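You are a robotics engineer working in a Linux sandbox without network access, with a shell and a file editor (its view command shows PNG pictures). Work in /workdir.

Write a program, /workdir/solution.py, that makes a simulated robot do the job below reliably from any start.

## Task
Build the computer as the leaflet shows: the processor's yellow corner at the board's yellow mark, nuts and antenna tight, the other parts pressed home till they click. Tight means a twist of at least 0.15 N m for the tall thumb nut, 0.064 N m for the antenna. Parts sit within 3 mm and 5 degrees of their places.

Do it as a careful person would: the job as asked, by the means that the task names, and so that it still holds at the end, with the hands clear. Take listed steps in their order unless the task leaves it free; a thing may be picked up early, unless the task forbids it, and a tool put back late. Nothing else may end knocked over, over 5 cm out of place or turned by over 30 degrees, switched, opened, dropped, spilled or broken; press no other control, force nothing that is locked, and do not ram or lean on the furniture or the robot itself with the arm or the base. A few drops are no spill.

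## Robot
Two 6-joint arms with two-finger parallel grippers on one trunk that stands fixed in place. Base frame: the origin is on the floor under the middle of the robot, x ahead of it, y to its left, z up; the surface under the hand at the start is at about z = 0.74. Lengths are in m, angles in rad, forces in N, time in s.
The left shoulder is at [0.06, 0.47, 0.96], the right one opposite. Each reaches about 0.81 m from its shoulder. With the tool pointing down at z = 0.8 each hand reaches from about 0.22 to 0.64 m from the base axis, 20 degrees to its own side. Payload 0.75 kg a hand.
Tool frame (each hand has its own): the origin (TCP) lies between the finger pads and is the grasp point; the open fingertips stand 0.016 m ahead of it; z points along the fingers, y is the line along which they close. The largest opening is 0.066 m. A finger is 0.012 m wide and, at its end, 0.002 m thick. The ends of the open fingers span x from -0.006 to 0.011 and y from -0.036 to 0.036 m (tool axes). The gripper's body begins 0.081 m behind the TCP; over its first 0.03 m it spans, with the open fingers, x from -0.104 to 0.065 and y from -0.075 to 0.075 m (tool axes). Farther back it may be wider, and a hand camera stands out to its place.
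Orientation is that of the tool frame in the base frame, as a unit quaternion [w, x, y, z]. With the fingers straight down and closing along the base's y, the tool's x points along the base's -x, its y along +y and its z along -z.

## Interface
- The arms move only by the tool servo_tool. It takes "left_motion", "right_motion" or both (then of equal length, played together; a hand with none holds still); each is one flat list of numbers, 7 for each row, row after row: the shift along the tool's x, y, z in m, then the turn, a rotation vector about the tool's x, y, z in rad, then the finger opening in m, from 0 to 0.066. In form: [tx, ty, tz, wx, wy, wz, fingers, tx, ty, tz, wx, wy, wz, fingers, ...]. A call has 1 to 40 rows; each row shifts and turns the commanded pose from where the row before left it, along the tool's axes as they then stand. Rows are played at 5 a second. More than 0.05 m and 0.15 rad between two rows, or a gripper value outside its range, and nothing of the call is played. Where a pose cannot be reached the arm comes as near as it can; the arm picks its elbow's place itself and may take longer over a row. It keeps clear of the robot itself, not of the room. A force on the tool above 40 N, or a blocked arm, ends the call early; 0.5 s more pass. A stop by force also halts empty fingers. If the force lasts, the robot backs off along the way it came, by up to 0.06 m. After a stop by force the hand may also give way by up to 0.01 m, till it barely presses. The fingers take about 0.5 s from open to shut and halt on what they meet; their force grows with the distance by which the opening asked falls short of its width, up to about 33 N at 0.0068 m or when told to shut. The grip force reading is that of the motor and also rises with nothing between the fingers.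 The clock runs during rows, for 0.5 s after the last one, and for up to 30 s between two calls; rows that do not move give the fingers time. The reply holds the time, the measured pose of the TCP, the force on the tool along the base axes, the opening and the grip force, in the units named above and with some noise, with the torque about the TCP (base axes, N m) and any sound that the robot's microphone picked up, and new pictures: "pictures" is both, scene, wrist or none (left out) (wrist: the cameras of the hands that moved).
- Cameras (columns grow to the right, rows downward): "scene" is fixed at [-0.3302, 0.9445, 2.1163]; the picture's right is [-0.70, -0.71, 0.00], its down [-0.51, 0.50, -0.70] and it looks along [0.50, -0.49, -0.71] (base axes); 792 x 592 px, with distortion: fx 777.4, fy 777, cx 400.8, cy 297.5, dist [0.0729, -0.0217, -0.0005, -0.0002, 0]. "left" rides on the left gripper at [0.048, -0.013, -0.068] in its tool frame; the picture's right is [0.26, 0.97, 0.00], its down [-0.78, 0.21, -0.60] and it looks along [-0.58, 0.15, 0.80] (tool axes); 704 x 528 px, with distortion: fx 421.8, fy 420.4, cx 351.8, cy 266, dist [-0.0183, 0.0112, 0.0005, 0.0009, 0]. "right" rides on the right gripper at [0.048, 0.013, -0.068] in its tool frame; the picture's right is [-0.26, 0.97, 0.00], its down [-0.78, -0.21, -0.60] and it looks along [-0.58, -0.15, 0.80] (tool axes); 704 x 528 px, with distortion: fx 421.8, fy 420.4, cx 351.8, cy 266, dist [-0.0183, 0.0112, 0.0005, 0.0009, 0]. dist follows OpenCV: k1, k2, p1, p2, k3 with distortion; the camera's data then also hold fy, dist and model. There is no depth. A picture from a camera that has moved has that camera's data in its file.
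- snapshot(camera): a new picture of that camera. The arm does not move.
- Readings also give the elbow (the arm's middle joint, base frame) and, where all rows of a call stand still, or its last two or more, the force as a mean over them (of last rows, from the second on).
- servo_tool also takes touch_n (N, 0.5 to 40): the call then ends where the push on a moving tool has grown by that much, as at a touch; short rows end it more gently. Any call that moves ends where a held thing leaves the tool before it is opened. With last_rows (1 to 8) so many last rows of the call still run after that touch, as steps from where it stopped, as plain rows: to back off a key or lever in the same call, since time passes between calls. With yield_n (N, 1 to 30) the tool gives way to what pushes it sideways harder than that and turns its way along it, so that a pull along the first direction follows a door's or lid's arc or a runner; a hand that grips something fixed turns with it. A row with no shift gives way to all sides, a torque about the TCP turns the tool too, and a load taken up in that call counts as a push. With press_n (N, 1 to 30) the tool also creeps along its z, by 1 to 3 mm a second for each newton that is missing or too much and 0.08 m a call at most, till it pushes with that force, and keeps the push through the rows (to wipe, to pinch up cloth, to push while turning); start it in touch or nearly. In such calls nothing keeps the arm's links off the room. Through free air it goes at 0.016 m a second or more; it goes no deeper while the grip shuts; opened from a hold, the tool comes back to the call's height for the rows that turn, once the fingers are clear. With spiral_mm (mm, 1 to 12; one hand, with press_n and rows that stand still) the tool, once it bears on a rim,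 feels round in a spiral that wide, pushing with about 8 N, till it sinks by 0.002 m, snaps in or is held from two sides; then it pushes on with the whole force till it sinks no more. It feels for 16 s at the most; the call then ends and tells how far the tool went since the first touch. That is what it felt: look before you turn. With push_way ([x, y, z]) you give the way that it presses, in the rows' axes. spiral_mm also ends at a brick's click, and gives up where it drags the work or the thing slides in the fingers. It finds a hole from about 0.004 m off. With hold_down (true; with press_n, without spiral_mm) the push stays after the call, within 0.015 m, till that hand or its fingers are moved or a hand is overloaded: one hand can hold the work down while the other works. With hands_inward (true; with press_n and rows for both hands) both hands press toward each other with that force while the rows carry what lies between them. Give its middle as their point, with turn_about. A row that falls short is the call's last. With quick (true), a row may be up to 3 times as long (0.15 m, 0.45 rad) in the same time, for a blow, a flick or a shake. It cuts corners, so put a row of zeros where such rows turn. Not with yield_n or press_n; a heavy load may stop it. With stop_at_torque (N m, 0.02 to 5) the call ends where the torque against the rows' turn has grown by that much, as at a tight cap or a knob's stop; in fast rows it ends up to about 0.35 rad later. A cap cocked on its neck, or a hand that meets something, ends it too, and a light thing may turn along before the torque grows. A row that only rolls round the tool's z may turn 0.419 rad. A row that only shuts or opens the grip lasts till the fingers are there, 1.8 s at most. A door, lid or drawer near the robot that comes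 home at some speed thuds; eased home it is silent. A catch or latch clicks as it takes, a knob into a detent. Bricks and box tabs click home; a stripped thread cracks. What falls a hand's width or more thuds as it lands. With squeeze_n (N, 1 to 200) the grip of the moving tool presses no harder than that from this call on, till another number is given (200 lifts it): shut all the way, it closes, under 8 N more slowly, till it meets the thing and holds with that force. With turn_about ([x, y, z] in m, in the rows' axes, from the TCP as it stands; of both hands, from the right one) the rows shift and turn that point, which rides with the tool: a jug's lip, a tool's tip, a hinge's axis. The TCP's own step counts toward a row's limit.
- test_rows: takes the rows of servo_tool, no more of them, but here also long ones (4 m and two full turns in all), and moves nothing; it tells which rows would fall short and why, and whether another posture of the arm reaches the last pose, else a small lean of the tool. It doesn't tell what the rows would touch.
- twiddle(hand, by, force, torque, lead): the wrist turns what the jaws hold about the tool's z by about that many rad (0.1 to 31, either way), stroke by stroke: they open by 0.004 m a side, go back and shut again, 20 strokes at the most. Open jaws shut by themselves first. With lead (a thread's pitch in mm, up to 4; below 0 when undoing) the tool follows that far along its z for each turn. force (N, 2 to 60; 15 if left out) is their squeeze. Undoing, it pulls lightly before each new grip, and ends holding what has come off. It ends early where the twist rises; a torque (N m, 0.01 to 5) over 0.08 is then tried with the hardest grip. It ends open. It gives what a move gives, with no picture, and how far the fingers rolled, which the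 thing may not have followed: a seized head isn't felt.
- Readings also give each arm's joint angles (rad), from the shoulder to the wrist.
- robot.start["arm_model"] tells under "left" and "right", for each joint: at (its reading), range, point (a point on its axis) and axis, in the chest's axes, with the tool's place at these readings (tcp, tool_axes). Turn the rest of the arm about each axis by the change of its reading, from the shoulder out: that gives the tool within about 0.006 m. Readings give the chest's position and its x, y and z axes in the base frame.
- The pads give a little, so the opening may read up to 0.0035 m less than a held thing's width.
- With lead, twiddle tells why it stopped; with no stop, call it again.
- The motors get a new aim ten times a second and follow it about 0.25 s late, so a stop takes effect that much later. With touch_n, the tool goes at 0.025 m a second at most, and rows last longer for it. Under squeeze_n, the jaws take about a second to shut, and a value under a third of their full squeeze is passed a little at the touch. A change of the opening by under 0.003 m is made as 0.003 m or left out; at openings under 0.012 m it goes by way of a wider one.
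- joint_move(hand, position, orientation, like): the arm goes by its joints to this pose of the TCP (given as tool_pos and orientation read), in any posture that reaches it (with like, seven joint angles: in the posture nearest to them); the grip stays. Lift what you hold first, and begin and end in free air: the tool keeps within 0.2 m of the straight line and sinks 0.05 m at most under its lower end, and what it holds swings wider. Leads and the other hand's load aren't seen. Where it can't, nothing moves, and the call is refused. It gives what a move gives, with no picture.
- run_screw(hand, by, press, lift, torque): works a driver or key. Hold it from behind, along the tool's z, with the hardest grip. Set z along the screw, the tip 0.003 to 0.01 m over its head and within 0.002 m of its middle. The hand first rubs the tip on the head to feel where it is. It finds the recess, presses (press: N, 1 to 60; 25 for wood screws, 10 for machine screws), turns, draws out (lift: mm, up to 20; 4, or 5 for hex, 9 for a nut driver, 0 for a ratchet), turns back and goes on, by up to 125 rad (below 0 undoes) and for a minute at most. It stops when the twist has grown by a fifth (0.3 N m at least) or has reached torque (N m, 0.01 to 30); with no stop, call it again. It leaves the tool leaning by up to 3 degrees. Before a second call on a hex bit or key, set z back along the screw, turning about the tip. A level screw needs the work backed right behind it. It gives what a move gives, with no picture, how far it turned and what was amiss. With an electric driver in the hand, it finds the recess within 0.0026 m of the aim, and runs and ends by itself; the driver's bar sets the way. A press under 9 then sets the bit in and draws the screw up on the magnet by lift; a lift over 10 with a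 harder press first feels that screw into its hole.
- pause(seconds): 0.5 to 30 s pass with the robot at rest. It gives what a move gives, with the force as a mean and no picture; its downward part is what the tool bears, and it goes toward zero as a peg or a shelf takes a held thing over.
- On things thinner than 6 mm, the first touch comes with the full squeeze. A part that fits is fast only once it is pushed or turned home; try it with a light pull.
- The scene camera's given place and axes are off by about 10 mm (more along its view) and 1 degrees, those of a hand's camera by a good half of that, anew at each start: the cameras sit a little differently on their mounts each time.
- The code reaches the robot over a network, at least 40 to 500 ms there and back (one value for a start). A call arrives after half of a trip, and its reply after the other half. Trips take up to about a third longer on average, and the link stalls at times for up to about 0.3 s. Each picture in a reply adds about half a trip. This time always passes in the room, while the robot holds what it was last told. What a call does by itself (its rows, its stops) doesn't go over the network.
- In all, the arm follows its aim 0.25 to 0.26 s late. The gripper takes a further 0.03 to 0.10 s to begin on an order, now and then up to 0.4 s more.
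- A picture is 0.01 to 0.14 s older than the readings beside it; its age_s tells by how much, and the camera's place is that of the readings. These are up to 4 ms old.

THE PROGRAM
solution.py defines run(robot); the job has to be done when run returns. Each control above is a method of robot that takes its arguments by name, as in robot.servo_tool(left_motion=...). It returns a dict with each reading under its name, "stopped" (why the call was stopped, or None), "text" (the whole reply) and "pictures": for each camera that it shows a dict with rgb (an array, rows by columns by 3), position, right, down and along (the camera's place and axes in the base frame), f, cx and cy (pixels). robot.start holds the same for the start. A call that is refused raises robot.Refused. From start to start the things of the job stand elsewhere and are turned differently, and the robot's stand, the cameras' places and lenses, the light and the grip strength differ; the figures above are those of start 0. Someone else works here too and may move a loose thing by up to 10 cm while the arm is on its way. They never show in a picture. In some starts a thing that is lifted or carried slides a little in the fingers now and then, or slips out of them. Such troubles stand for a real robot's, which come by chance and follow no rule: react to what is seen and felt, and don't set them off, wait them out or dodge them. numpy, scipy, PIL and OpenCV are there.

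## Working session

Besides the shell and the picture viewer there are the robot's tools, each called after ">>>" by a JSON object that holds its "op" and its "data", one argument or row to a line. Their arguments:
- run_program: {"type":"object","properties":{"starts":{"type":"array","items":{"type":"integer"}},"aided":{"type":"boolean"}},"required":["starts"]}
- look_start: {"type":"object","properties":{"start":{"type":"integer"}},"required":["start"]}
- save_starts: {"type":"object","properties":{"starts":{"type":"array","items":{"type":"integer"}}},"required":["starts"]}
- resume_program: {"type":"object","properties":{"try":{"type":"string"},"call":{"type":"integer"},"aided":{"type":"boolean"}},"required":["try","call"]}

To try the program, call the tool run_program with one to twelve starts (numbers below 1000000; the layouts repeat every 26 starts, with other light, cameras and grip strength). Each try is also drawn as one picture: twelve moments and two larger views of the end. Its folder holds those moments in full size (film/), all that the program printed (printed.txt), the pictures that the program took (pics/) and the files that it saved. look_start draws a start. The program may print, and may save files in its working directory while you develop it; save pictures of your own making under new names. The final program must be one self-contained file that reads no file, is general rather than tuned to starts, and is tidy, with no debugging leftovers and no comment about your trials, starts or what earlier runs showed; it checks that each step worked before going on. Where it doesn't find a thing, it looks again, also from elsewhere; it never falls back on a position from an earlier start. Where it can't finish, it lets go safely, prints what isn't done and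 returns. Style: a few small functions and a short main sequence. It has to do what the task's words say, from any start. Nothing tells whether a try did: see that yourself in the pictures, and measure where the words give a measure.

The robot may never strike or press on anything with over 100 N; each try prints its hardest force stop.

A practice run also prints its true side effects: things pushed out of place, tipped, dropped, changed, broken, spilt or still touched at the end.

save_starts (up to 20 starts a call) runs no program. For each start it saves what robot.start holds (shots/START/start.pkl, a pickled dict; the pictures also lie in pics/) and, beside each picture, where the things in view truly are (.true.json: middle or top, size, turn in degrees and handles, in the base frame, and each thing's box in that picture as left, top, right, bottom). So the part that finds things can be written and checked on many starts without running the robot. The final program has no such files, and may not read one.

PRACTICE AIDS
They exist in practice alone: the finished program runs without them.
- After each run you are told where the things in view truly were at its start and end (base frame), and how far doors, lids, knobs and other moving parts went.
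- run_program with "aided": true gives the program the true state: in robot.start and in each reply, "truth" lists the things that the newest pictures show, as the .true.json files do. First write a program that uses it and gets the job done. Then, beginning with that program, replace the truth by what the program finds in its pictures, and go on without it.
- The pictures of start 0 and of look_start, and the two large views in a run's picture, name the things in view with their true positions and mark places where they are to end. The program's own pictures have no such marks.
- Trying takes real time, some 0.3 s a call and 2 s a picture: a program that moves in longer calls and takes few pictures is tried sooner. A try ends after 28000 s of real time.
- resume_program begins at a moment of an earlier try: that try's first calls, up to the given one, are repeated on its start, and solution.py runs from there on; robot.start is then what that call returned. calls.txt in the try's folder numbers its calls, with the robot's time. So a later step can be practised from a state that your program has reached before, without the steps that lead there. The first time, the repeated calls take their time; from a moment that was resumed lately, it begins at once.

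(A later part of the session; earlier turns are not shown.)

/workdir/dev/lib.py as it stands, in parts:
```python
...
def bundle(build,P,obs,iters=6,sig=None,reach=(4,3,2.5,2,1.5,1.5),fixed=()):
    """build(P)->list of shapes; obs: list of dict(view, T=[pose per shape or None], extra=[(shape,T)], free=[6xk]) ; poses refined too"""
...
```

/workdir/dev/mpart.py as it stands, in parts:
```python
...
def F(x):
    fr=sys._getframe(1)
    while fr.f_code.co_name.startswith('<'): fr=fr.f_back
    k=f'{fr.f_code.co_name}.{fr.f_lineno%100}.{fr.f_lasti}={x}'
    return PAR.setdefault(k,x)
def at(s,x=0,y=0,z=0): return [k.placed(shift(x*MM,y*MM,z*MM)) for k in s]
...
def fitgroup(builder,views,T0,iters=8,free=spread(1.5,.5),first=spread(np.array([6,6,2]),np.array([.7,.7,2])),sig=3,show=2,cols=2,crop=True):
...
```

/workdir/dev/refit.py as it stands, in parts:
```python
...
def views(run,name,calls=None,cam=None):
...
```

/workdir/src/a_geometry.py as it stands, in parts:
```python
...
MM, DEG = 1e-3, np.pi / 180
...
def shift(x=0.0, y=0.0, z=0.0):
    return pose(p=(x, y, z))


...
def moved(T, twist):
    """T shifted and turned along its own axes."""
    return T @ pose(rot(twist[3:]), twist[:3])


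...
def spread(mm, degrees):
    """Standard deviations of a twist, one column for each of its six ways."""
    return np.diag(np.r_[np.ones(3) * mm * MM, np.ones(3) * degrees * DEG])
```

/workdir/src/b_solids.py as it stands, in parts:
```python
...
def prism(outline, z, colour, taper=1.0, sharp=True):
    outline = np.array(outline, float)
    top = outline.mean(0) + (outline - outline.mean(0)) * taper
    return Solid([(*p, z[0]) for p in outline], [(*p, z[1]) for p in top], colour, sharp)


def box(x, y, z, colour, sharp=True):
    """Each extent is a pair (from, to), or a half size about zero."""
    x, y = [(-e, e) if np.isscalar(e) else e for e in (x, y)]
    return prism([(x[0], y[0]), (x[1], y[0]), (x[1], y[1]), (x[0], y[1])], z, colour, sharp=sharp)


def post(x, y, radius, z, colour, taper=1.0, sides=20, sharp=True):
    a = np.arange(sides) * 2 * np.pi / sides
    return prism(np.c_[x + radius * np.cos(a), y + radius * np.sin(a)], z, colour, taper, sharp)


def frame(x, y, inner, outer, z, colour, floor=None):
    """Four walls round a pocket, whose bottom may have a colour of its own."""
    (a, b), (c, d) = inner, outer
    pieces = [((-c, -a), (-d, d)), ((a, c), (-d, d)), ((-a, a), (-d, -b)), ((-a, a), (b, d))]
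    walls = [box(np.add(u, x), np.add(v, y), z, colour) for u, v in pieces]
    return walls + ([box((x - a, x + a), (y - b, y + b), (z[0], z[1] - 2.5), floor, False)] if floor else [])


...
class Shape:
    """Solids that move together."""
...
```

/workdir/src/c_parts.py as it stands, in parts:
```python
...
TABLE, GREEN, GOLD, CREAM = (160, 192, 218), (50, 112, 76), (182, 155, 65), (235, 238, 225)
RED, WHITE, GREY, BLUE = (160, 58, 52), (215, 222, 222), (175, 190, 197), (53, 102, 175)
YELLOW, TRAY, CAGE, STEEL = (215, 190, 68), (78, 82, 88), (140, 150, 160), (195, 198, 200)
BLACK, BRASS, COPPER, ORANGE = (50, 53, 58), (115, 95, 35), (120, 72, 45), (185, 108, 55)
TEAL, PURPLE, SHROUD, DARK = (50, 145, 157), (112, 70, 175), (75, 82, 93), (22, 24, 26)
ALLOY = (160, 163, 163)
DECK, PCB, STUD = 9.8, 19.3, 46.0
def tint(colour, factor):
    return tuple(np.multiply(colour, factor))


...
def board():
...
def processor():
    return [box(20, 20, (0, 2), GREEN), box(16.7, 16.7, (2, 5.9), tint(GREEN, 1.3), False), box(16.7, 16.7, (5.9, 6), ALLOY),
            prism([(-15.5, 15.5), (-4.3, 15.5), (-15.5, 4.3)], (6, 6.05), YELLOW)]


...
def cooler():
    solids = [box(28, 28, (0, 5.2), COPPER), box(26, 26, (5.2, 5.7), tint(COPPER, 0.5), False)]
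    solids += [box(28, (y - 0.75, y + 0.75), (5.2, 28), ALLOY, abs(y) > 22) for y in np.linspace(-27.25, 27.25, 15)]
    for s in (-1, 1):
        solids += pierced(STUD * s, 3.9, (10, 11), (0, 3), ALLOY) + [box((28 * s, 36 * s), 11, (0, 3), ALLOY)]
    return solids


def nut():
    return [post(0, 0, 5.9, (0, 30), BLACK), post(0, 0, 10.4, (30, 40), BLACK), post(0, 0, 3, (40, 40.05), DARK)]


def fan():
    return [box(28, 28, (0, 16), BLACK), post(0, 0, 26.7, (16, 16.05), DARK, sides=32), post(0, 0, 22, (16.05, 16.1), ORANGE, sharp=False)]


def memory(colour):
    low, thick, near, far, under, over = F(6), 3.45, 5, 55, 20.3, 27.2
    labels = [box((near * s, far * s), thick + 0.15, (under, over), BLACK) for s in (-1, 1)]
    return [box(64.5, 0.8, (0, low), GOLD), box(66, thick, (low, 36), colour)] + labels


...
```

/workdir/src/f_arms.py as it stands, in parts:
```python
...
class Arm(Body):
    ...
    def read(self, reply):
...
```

View /workdir/dev/s.png

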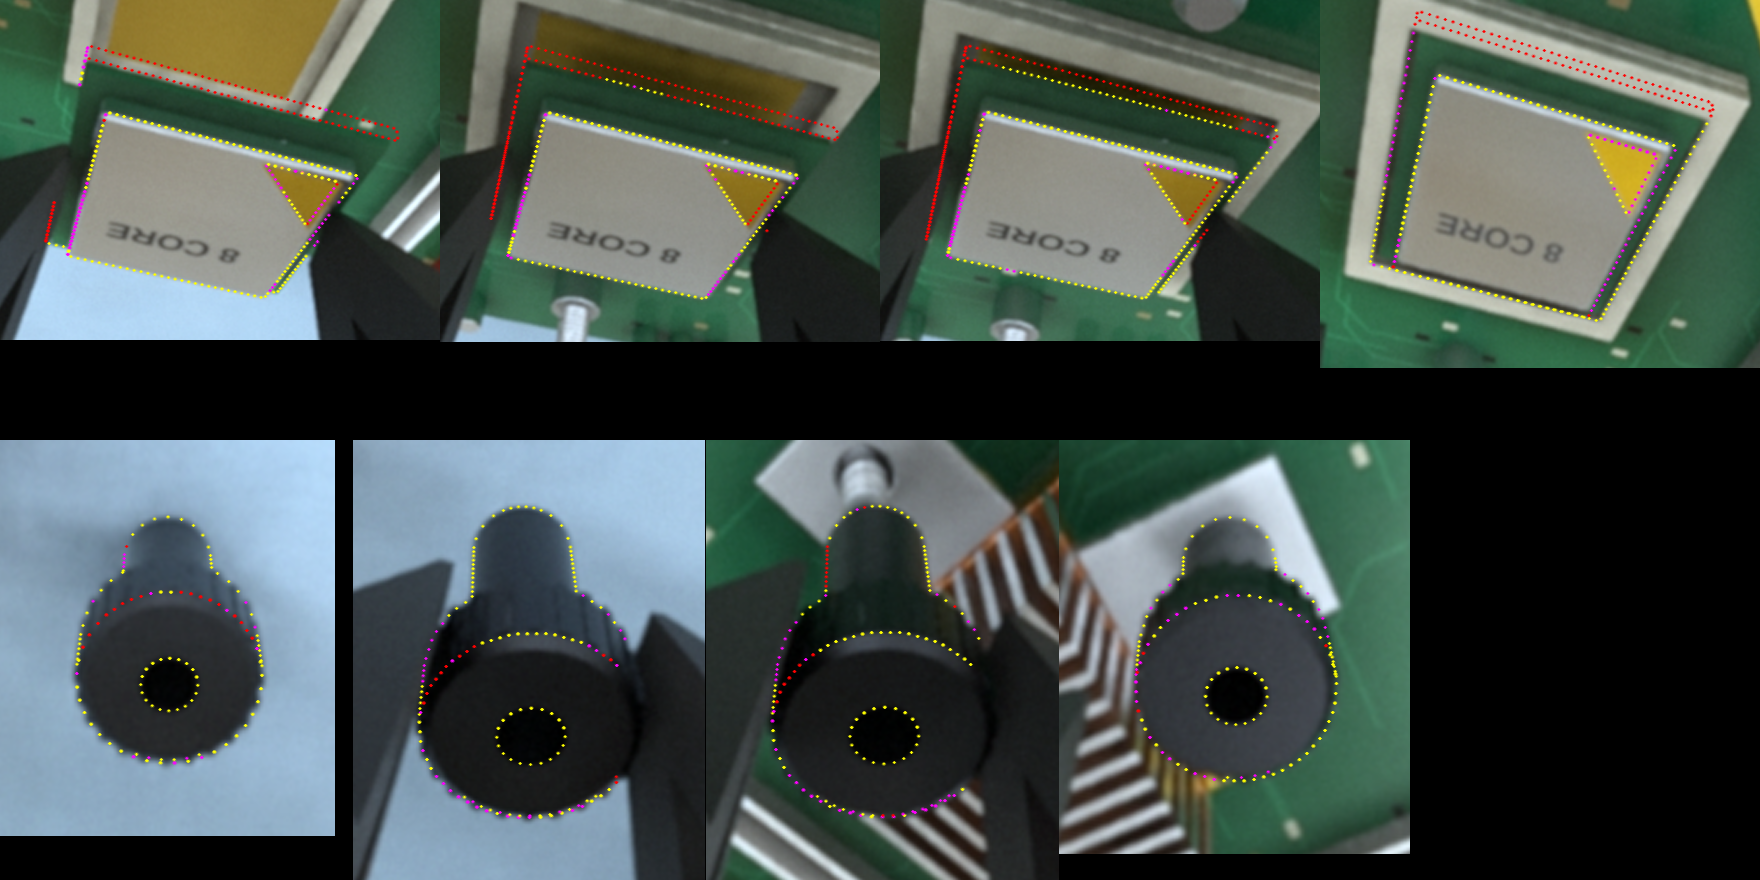

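```bash
cd /workdir && cat > dev/t.py <<'E'
exec(open('/workdir/dev/refit.py').read())
def proc2():
    h,t,u=F(16.5),F(3.0),F(5.4);a,c=F(14.8),F(4.3)
    return [box(20,20,(0,t),GREEN),box(h,h,(t,u-.1),tint(GREEN,1.),False),box(h,h,(u-.1,u),ALLOY),prism([(-a,a),(-c,a),(-a,c)],(u,F(6.2)),YELLOW)]
V=views(17,'processor')+views(16,'processor')
V=[V[0],V[1],V[4],V[5],V[7],V[10]]
for v in V:
    if 'board' in v.fits: v.extra.append((Shape(board()),v.fits['board']))
    v.T0=v.T0@shift(z=.001)
fitgroup(proc2,V,None,cols=3,first=spread(1,.5),iters=12)
E
python3 dev/t.py
```

```text
q [0.49, 0.45, 0.55, 0.37, 0.53, 0.59]
proc2.3.14=16.5=16.49 proc2.3.34=3.0=1.33 proc2.3.54=5.4=4.00 proc2.3.78=14.8=15.06 proc2.3.98=4.3=4.52 proc2.4.300=6.2=4.78
[-0.1 -0.   1.1 -1.8 -0.4 -1.9]
[-0.1  0.1  1.1 -1.2 -0.7 -1.3]
[-1.2 -0.2  1.9 -0.8  1.9 -0.4]
[ 0.   0.   1.  -1.7 -0.6 -1.8]
[-0.6 -0.1  1.5 -0.7 -0.5 -0.8]
[-0.8 -0.2  2.1  0.2 -0.2  0.2]
[ 50 112  76] seen [48. 78. 57.]; [160 163 163] seen [154. 154. 144.]; [215 190  68] seen [152. 125.  35.]; 
```

View /workdir/dev/s.png

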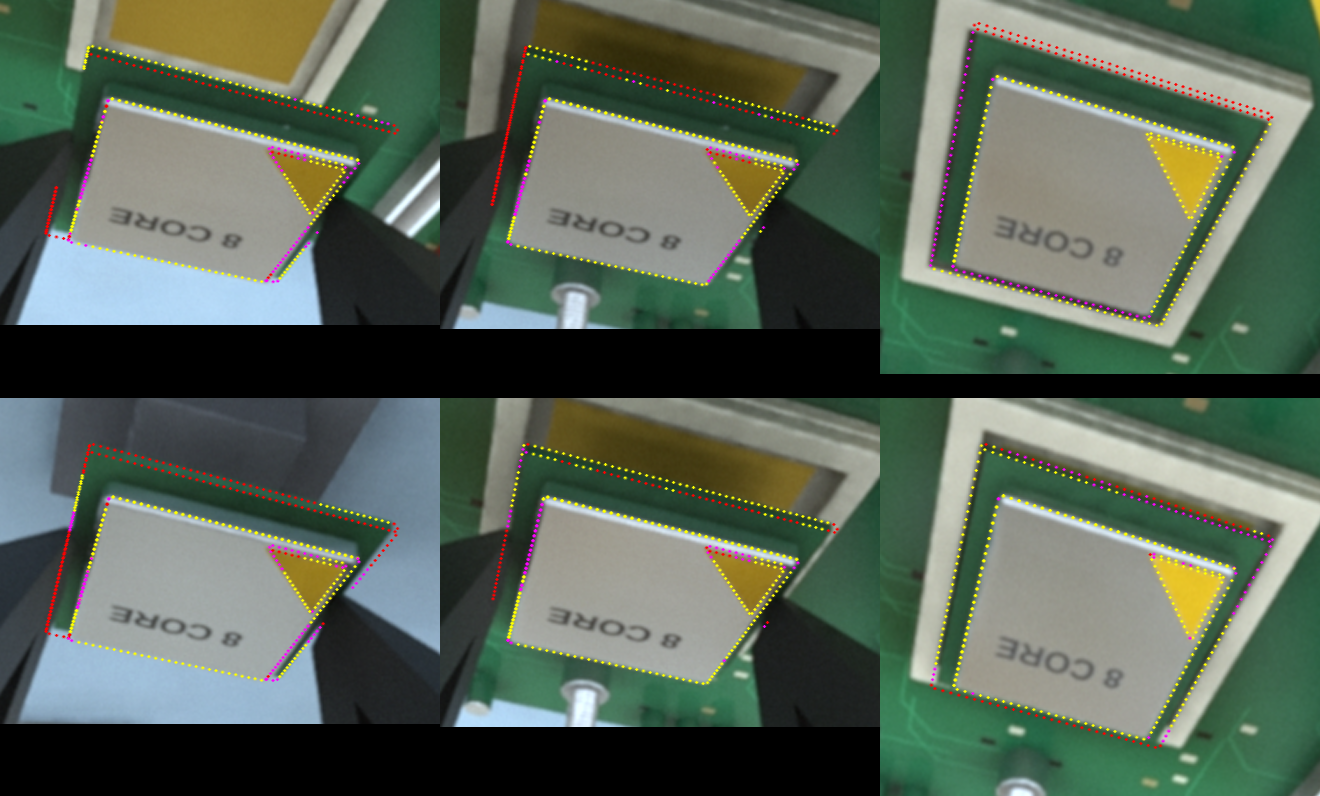

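```bash
cd /workdir && cat > dev/t.py <<'E'
exec(open('/workdir/dev/refit.py').read())
def proc2():
    h,t,u,w,b=F(16.7),F(2.6),F(5.1),F(15.8),F(1.0);a,c=F(14.8),F(4.3)
    return [box(20,20,(b,t),GREEN),box(h,h,(t,u),tint(GREEN,1.),False),prism([(-h,-h),(h,-h),(h,h),(-h,h)],(u,6),ALLOY,w/h),prism([(-a,a),(-c,a),(-a,c)],(6,6.05),YELLOW)]
V=views(17,'processor')+views(16,'processor')
for v in V:
    if 'board' in v.fits: v.extra.append((Shape(board()),v.fits['board']))
    v.T0=moved(v.T0,np.array([0,0,0,-1.3,-.5,-1.5])*DEG)
del V[4]
fitgroup(proc2,V,None,cols=3,first=spread(1,.5),iters=12)
E
python3 dev/t.py | grep -v '^\['; cat dev/mboard3.py | head -30
```

```text
q [0.59, 0.5, 0.42, 0.41, 0.47, 0.59, 0.57, 0.51, 0.49, 0.35]
proc2.3.14=16.7=16.45(±2.2) proc2.3.34=2.6=2.73 proc2.3.54=5.1=5.58(±2.0) proc2.3.74=15.8=16.89 proc2.3.94=1.0=1.47 proc2.3.126=14.8=14.74 proc2.3.146=4.3=4.79
from mboard import *
import kin
P,_=pickle.load(open('board.pkl','rb'));P={k:v/1.0137 for k,v in P.items()};sh=build(P)[0]
L=[l for l in pickle.load(open('../runs/006_start0/log.pkl','rb')) if l['tag'] and l['tag'][:2]=='bl' and l['r']['pictures']]
L0=[l for l in pickle.load(open('../runs/005_start0/log.pkl','rb')) if l['tag'] and l['side']=='left']
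V=masked_views(L+L0)[:len(L)];B=on_table(.626,.08,0,-.01)@turn(X,-.06)@turn(Y,.04);out=[]
for v in V:
    sc=[(sh,B)]
    for f in (spread(6,1.5),): sc[0]=(sh,search(v,sc,0,f))
    q,_=refine(v,sc,{0:spread(10,5)},{0:sc[0][1]});B=sc[0][1]
    out.append((v.l['tag'],toolT(v.l['r'],'left'),v.T,B,q[0][0],v.l['C']))
pickle.dump(out,open('bl.pkl','wb'))
t,T0,C0,B0,_,_=out[0];mount=inv(T0)@C0;q0=kin.ik('left',T0)
np.set_printoptions(precision=1)
for t,T,C,B,q,Cm in out:
    true=B0@inv(B)@C@inv(mount)
    print(t,round(q,2),(kin.ik('left',T)-q0)*1e3,'true-read',(kin.ik('left',true)-kin.ik('left',T))*1e3,(true-T)[:3,3]*1e3)
```

```bash
cd /workdir && cat > dev/t.py <<'E'
exec(open('/workdir/dev/refit.py').read())
P=dict(deck=10.5,tx0=-169.5,tx1=79.5,ty0=-181.5,ty1=117.3,px0=-162.5,px1=72.6,py0=-118.5,py1=110.1,si=21,so=25,sz=25.6,sf=22.8,gold=18,tri=35.2,tri2=18.7,
 top=26.8,gx=-90,gy=20,gi=2.6,gl=45.2,go=4.5,gL=48.3,bx=-150,by=35,bl=17.7,bL=20.9,hx=-122,hy=-96,hi=31.6,hj=11.7,ho=34.9,hp=13.9,hz=22.6,ux=-80,uy=-155,ui=2.9,uj=6.55,uo=7.9,up=11.9,uz=22.5,
 ax=-140,ay=-155,ar=5.8,az=20.5,aq=2.85,at=27.6,mx=-2,mi=2.4,mo=4.55,ml=66.1,mL=69.3,m1=58,m2=81,st=46,sr=4.9,sb=28,sq=3,sh=42,cx=20,cy=-151.4,cd=15.5,ci=35.6,cj=4.65,co=41.9,cp=11.9,cz=32.6,pcb=20,pt=1,foot=2.7)
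def build(P):
    g=type('g',(),P);D=g.deck;PCB=g.pcb
    sl=lambda x,y,i,o,c:frame(x,y,i,o,(PCB,g.top),c,tint(c,.5))
    s=[box((g.tx0,g.tx1),(g.ty0,g.ty1),(g.foot,D),TRAY),box((g.px0,g.px1),(g.py0,g.py1),(PCB-g.pt,PCB),GREEN),*frame(0,0,(g.si,g.si),(g.so,g.so),(PCB,g.sz),CREAM),box(g.si,g.si,(PCB,g.sf),tint(CREAM,.85)),
     box(g.gold,g.gold,(g.sf,g.sf+.1),GOLD),prism([(-g.tri2,g.tri),(-g.tri,g.tri),(-g.tri,g.tri2)],(PCB,PCB+.1),YELLOW),*sl(g.gx,g.gy,(g.gi,g.gl),(g.go,g.gL),GREY),*sl(g.bx,g.by,(g.gi,g.bl),(g.go,g.bL),BLUE),
     *frame(g.hx,g.hy,(g.hi,g.hj),(g.ho,g.hp),(PCB,g.hz),BLACK),*frame(g.ux,g.uy,(g.ui,g.uj),(g.uo,g.up),(D,g.uz),STEEL,DARK),post(g.ax,g.ay,g.ar,(D,g.az),BRASS,sides=6),post(g.ax,g.ay,g.aq,(g.az,g.at),BRASS)]
    for k in (-1,1):
        s+=sl(g.mx,g.m1*k,(g.ml,g.mi),(g.mL,g.mo),WHITE)+sl(g.mx,g.m2*k,(g.ml,g.mi),(g.mL,g.mo),RED)
        s+=[post(g.st*k,0,g.sr,(PCB,g.sb),tint(GREEN,.8)),post(g.st*k,0,g.sr,(g.sb,g.sb+.1),STEEL),post(g.st*k,0,g.sq,(g.sb+.1,g.sh),STEEL)]
        s+=frame(g.cx,g.cy+g.cd*k,(g.ci,g.cj),(g.co,g.cp),(D,g.cz),CAGE,DARK)
    return [Shape(s+[box((g.cx-g.co,g.cx+g.co),(g.cy-g.cd+g.cp,g.cy+g.cd-g.cp),(D,g.cz),CAGE)])]
V=views(15,'board')+views(17,'board')[::2]+views(20,'board',range(455))[::2];print(len(V))
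SH={'processor':processor(),'cooler':cooler(),'thumb nut':nut(),'fan':fan(),'white memory stick':memory(WHITE)};obs=[]
for v in V:
    ex=list(v.extra)+[(Shape(SH[k]),T) for k,T in v.fits.items() if k in SH]
    for n,s,p in ((87,processor(),(0,0,22.2)),(126,cooler(),(0,0,28.2)),(246,nut(),(46,0,32.2)),(366,nut(),(-46,0,32.2)),(416,fan(),(0,0,56))):
        if v.n>n: ex.append((Shape(at(s,*p)),v.T0))
    obs.append(dict(view=v,T=[v.T0@shift(z=-.0007)],extra=ex,free=lambda o:[spread(2,.5)]))
P0=dict(P);bundle(build,P,obs,5,{k:.7 for k in P},reach=(3,2.5,2,1.5),fixed=('pcb','m2','gx','bx'))
print({k:round(P[k]-P0[k],1) for k in P if abs(P[k]-P0[k])>.3})
E
time python3 dev/t.py
```

```text
35
q [0.47, 0.52, 0.51, 0.6, 0.6, 0.61, 0.49, 0.56, 0.45, 0.45, 0.44, 0.6, 0.78, 0.56, 0.76, 0.75, 0.73, 0.68, 0.66, 0.67, 0.46, 0.61, 0.6, 0.67, 0.61, 0.6, 0.75, 0.76, 0.76, 0.77, 0.78, 0.67, 0.56, 0.54, 0.6]
deck=10.51 tx0=-169.31 tx1=79.00 ty0=-181.32 ty1=117.09 px0=-162.70 px1=72.35 py0=-118.17 py1=109.46 si=20.92 so=25.05 sz=25.52 sf=22.62 gold=17.88 tri=35.25 tri2=18.62 top=26.85 gy=19.98 gi=2.64 gl=45.10 go=4.55 gL=48.41 by=35.03 bl=17.55 bL=20.86 hx=-122.07 hy=-96.16 hi=31.41 hj=11.71 ho=35.08 hp=13.88 hz=22.42 ux=-80.12 uy=-154.98 ui=2.69 uj=6.39(±0.2) uo=7.95 up=11.99 uz=22.47 ax=-140.16 ay=-154.86 ar=5.86 az=20.61(±0.2) aq=2.87 at=27.86(±0.3) mx=-2.17 mi=2.61 mo=4.59 ml=65.92 mL=69.27 m1=58.02 st=45.95 sr=4.95 sb=28.02 sq=3.08 sh=41.97 cx=19.77 cy=-151.41 cd=15.52 ci=35.58 cj=4.58 co=41.85 cp=11.99 cz=32.73 pt=0.14 foot=3.21(±0.2)
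{'tx1': np.float64(-0.5), 'py0': np.float64(0.3), 'py1': np.float64(-0.6), 'pt': np.float64(-0.9), 'foot': np.float64(0.5)}
real	0m11.252s
user	0m16.062s
sys	0m0.338s
```

```bash
cd /workdir && grep "twists\|stroke" runs/020_start6/printed.txt | cut -c1-200; grep -h "torque" runs/020_start6/printed.txt | cut -c1-330 | head -3; grep "pull\|shut" runs/015_start6/printed.txt | cut -c1-160 | head -20
```

```text
   . stroke 0.427 0.0 0.0194 -0.14 [43.6  1.8 53.3]
   . twists [0.12, 0.16, 0.28, 0.28, 0.21, 0.2, 0.17, 0.15, 0.22, 0.3] 0.0194
   . stroke 5.402 0.0064 0.0198 0.12 [-48.5   2.3  58.2]
   . stroke 5.383 0.0055 0.0194 0.02 [-48.5   2.3  57.2]
   . stroke 5.378 0.0047 0.0196 -0.01 [-48.5   2.3  56.2]
   . stroke 5.379 0.0038 0.0199 0.05 [-48.5   2.3  55.2]
   . stroke 5.395 0.0029 0.0198 0.05 [-48.5   2.3  55.2]
   . stroke 5.388 0.0021 0.0194 0.01 [-48.5   2.3  54.2]
   . stroke 5.392 0.0012 0.0196 0.03 [-48.5   2.3  53.2]
   . stroke 1.212 0.001 0.0194 -0.19 [-48.5   2.3  53.2]
   . twists [0.09, 0.24, 0.36, 0.29, 0.25, 0.09, 0.24, 0.23, 0.19, 0.19] 0.0186
  ! 228 servo_tool {'stop_at_torque': 0.105} stopped in row 3 (left hand): the torque grew by the amount asked; the commanded pose is now the measured one []
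  ! 347 servo_tool {'stop_at_torque': 0.105} stopped in row 4 (left hand): the torque grew by the amount asked; the commanded pose is now the measured one []
pull # 37 p [468.8  35.8 779.1] lag [-34.  -6.  22.  -9.   5. -12.] F [23.8 -8.9  0.1] gap 8.7
pull # 38 p [434.5  38.3 779.3] lag [-45.  -3.  17. -14.  14.   4.] F [19.3 -3.5 -0.2] gap 8.7
pull # 39 p [398.3  36.2 779.3] lag [-51.  -5.  20. -18.  15.  17.] F [18.4  0.5  0.6] gap 8.7
pull # 40 p [358.8  32.7 779.2] lag [-53.  -4.  17. -12.  16.  18.] F [20.1 -0.7 -0.2] gap 8.9
pull # 41 p [320.7  27.6 779.4] lag [-54.  -5.  20. -21.  18.  27.] F [18.9 -0.7  1.4] gap 8.9
pull # 42 p [292.3  23.7 779.2] lag [-40.  -3.  18. -28.  10.  42.] F [16.2 -2.9 -1.2] gap 8.7
pull # 43 p [291.4  23.8 779.2] lag [-23.   3.   7. -32.  15.  56.] F [ 4.5  3.4 -0.3] gap 8.7
pull # 44 p [291.2  23.4 779.3] lag [-10.   6.   2. -19.   5.  45.] F [-0.3  6.   4. ] gap 8.9
pull # 45 p [291.6  23.2 779.4] lag [  5.   9.  -3. -14.   1.  53.] F [-9.1 10.7  4.4] gap 8.9
pull # 46 p [291.9  23.  779.2] lag [ 19.  10.  -5. -15.  -7.  59.] F [-14.9  12.2   6. ] gap 8.9
pull # 47 p [294.5  22.4 779.1] lag [ 30.   9.  -2. -14. -12.  60.] F [-19.2  10.8   7.1] gap 9.1
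pull # 48 p [297.1  22.8 779.3] lag [ 37.   7.   2. -15. -13.  65.] F [-17.9   6.8   6.4] gap 9.1
```

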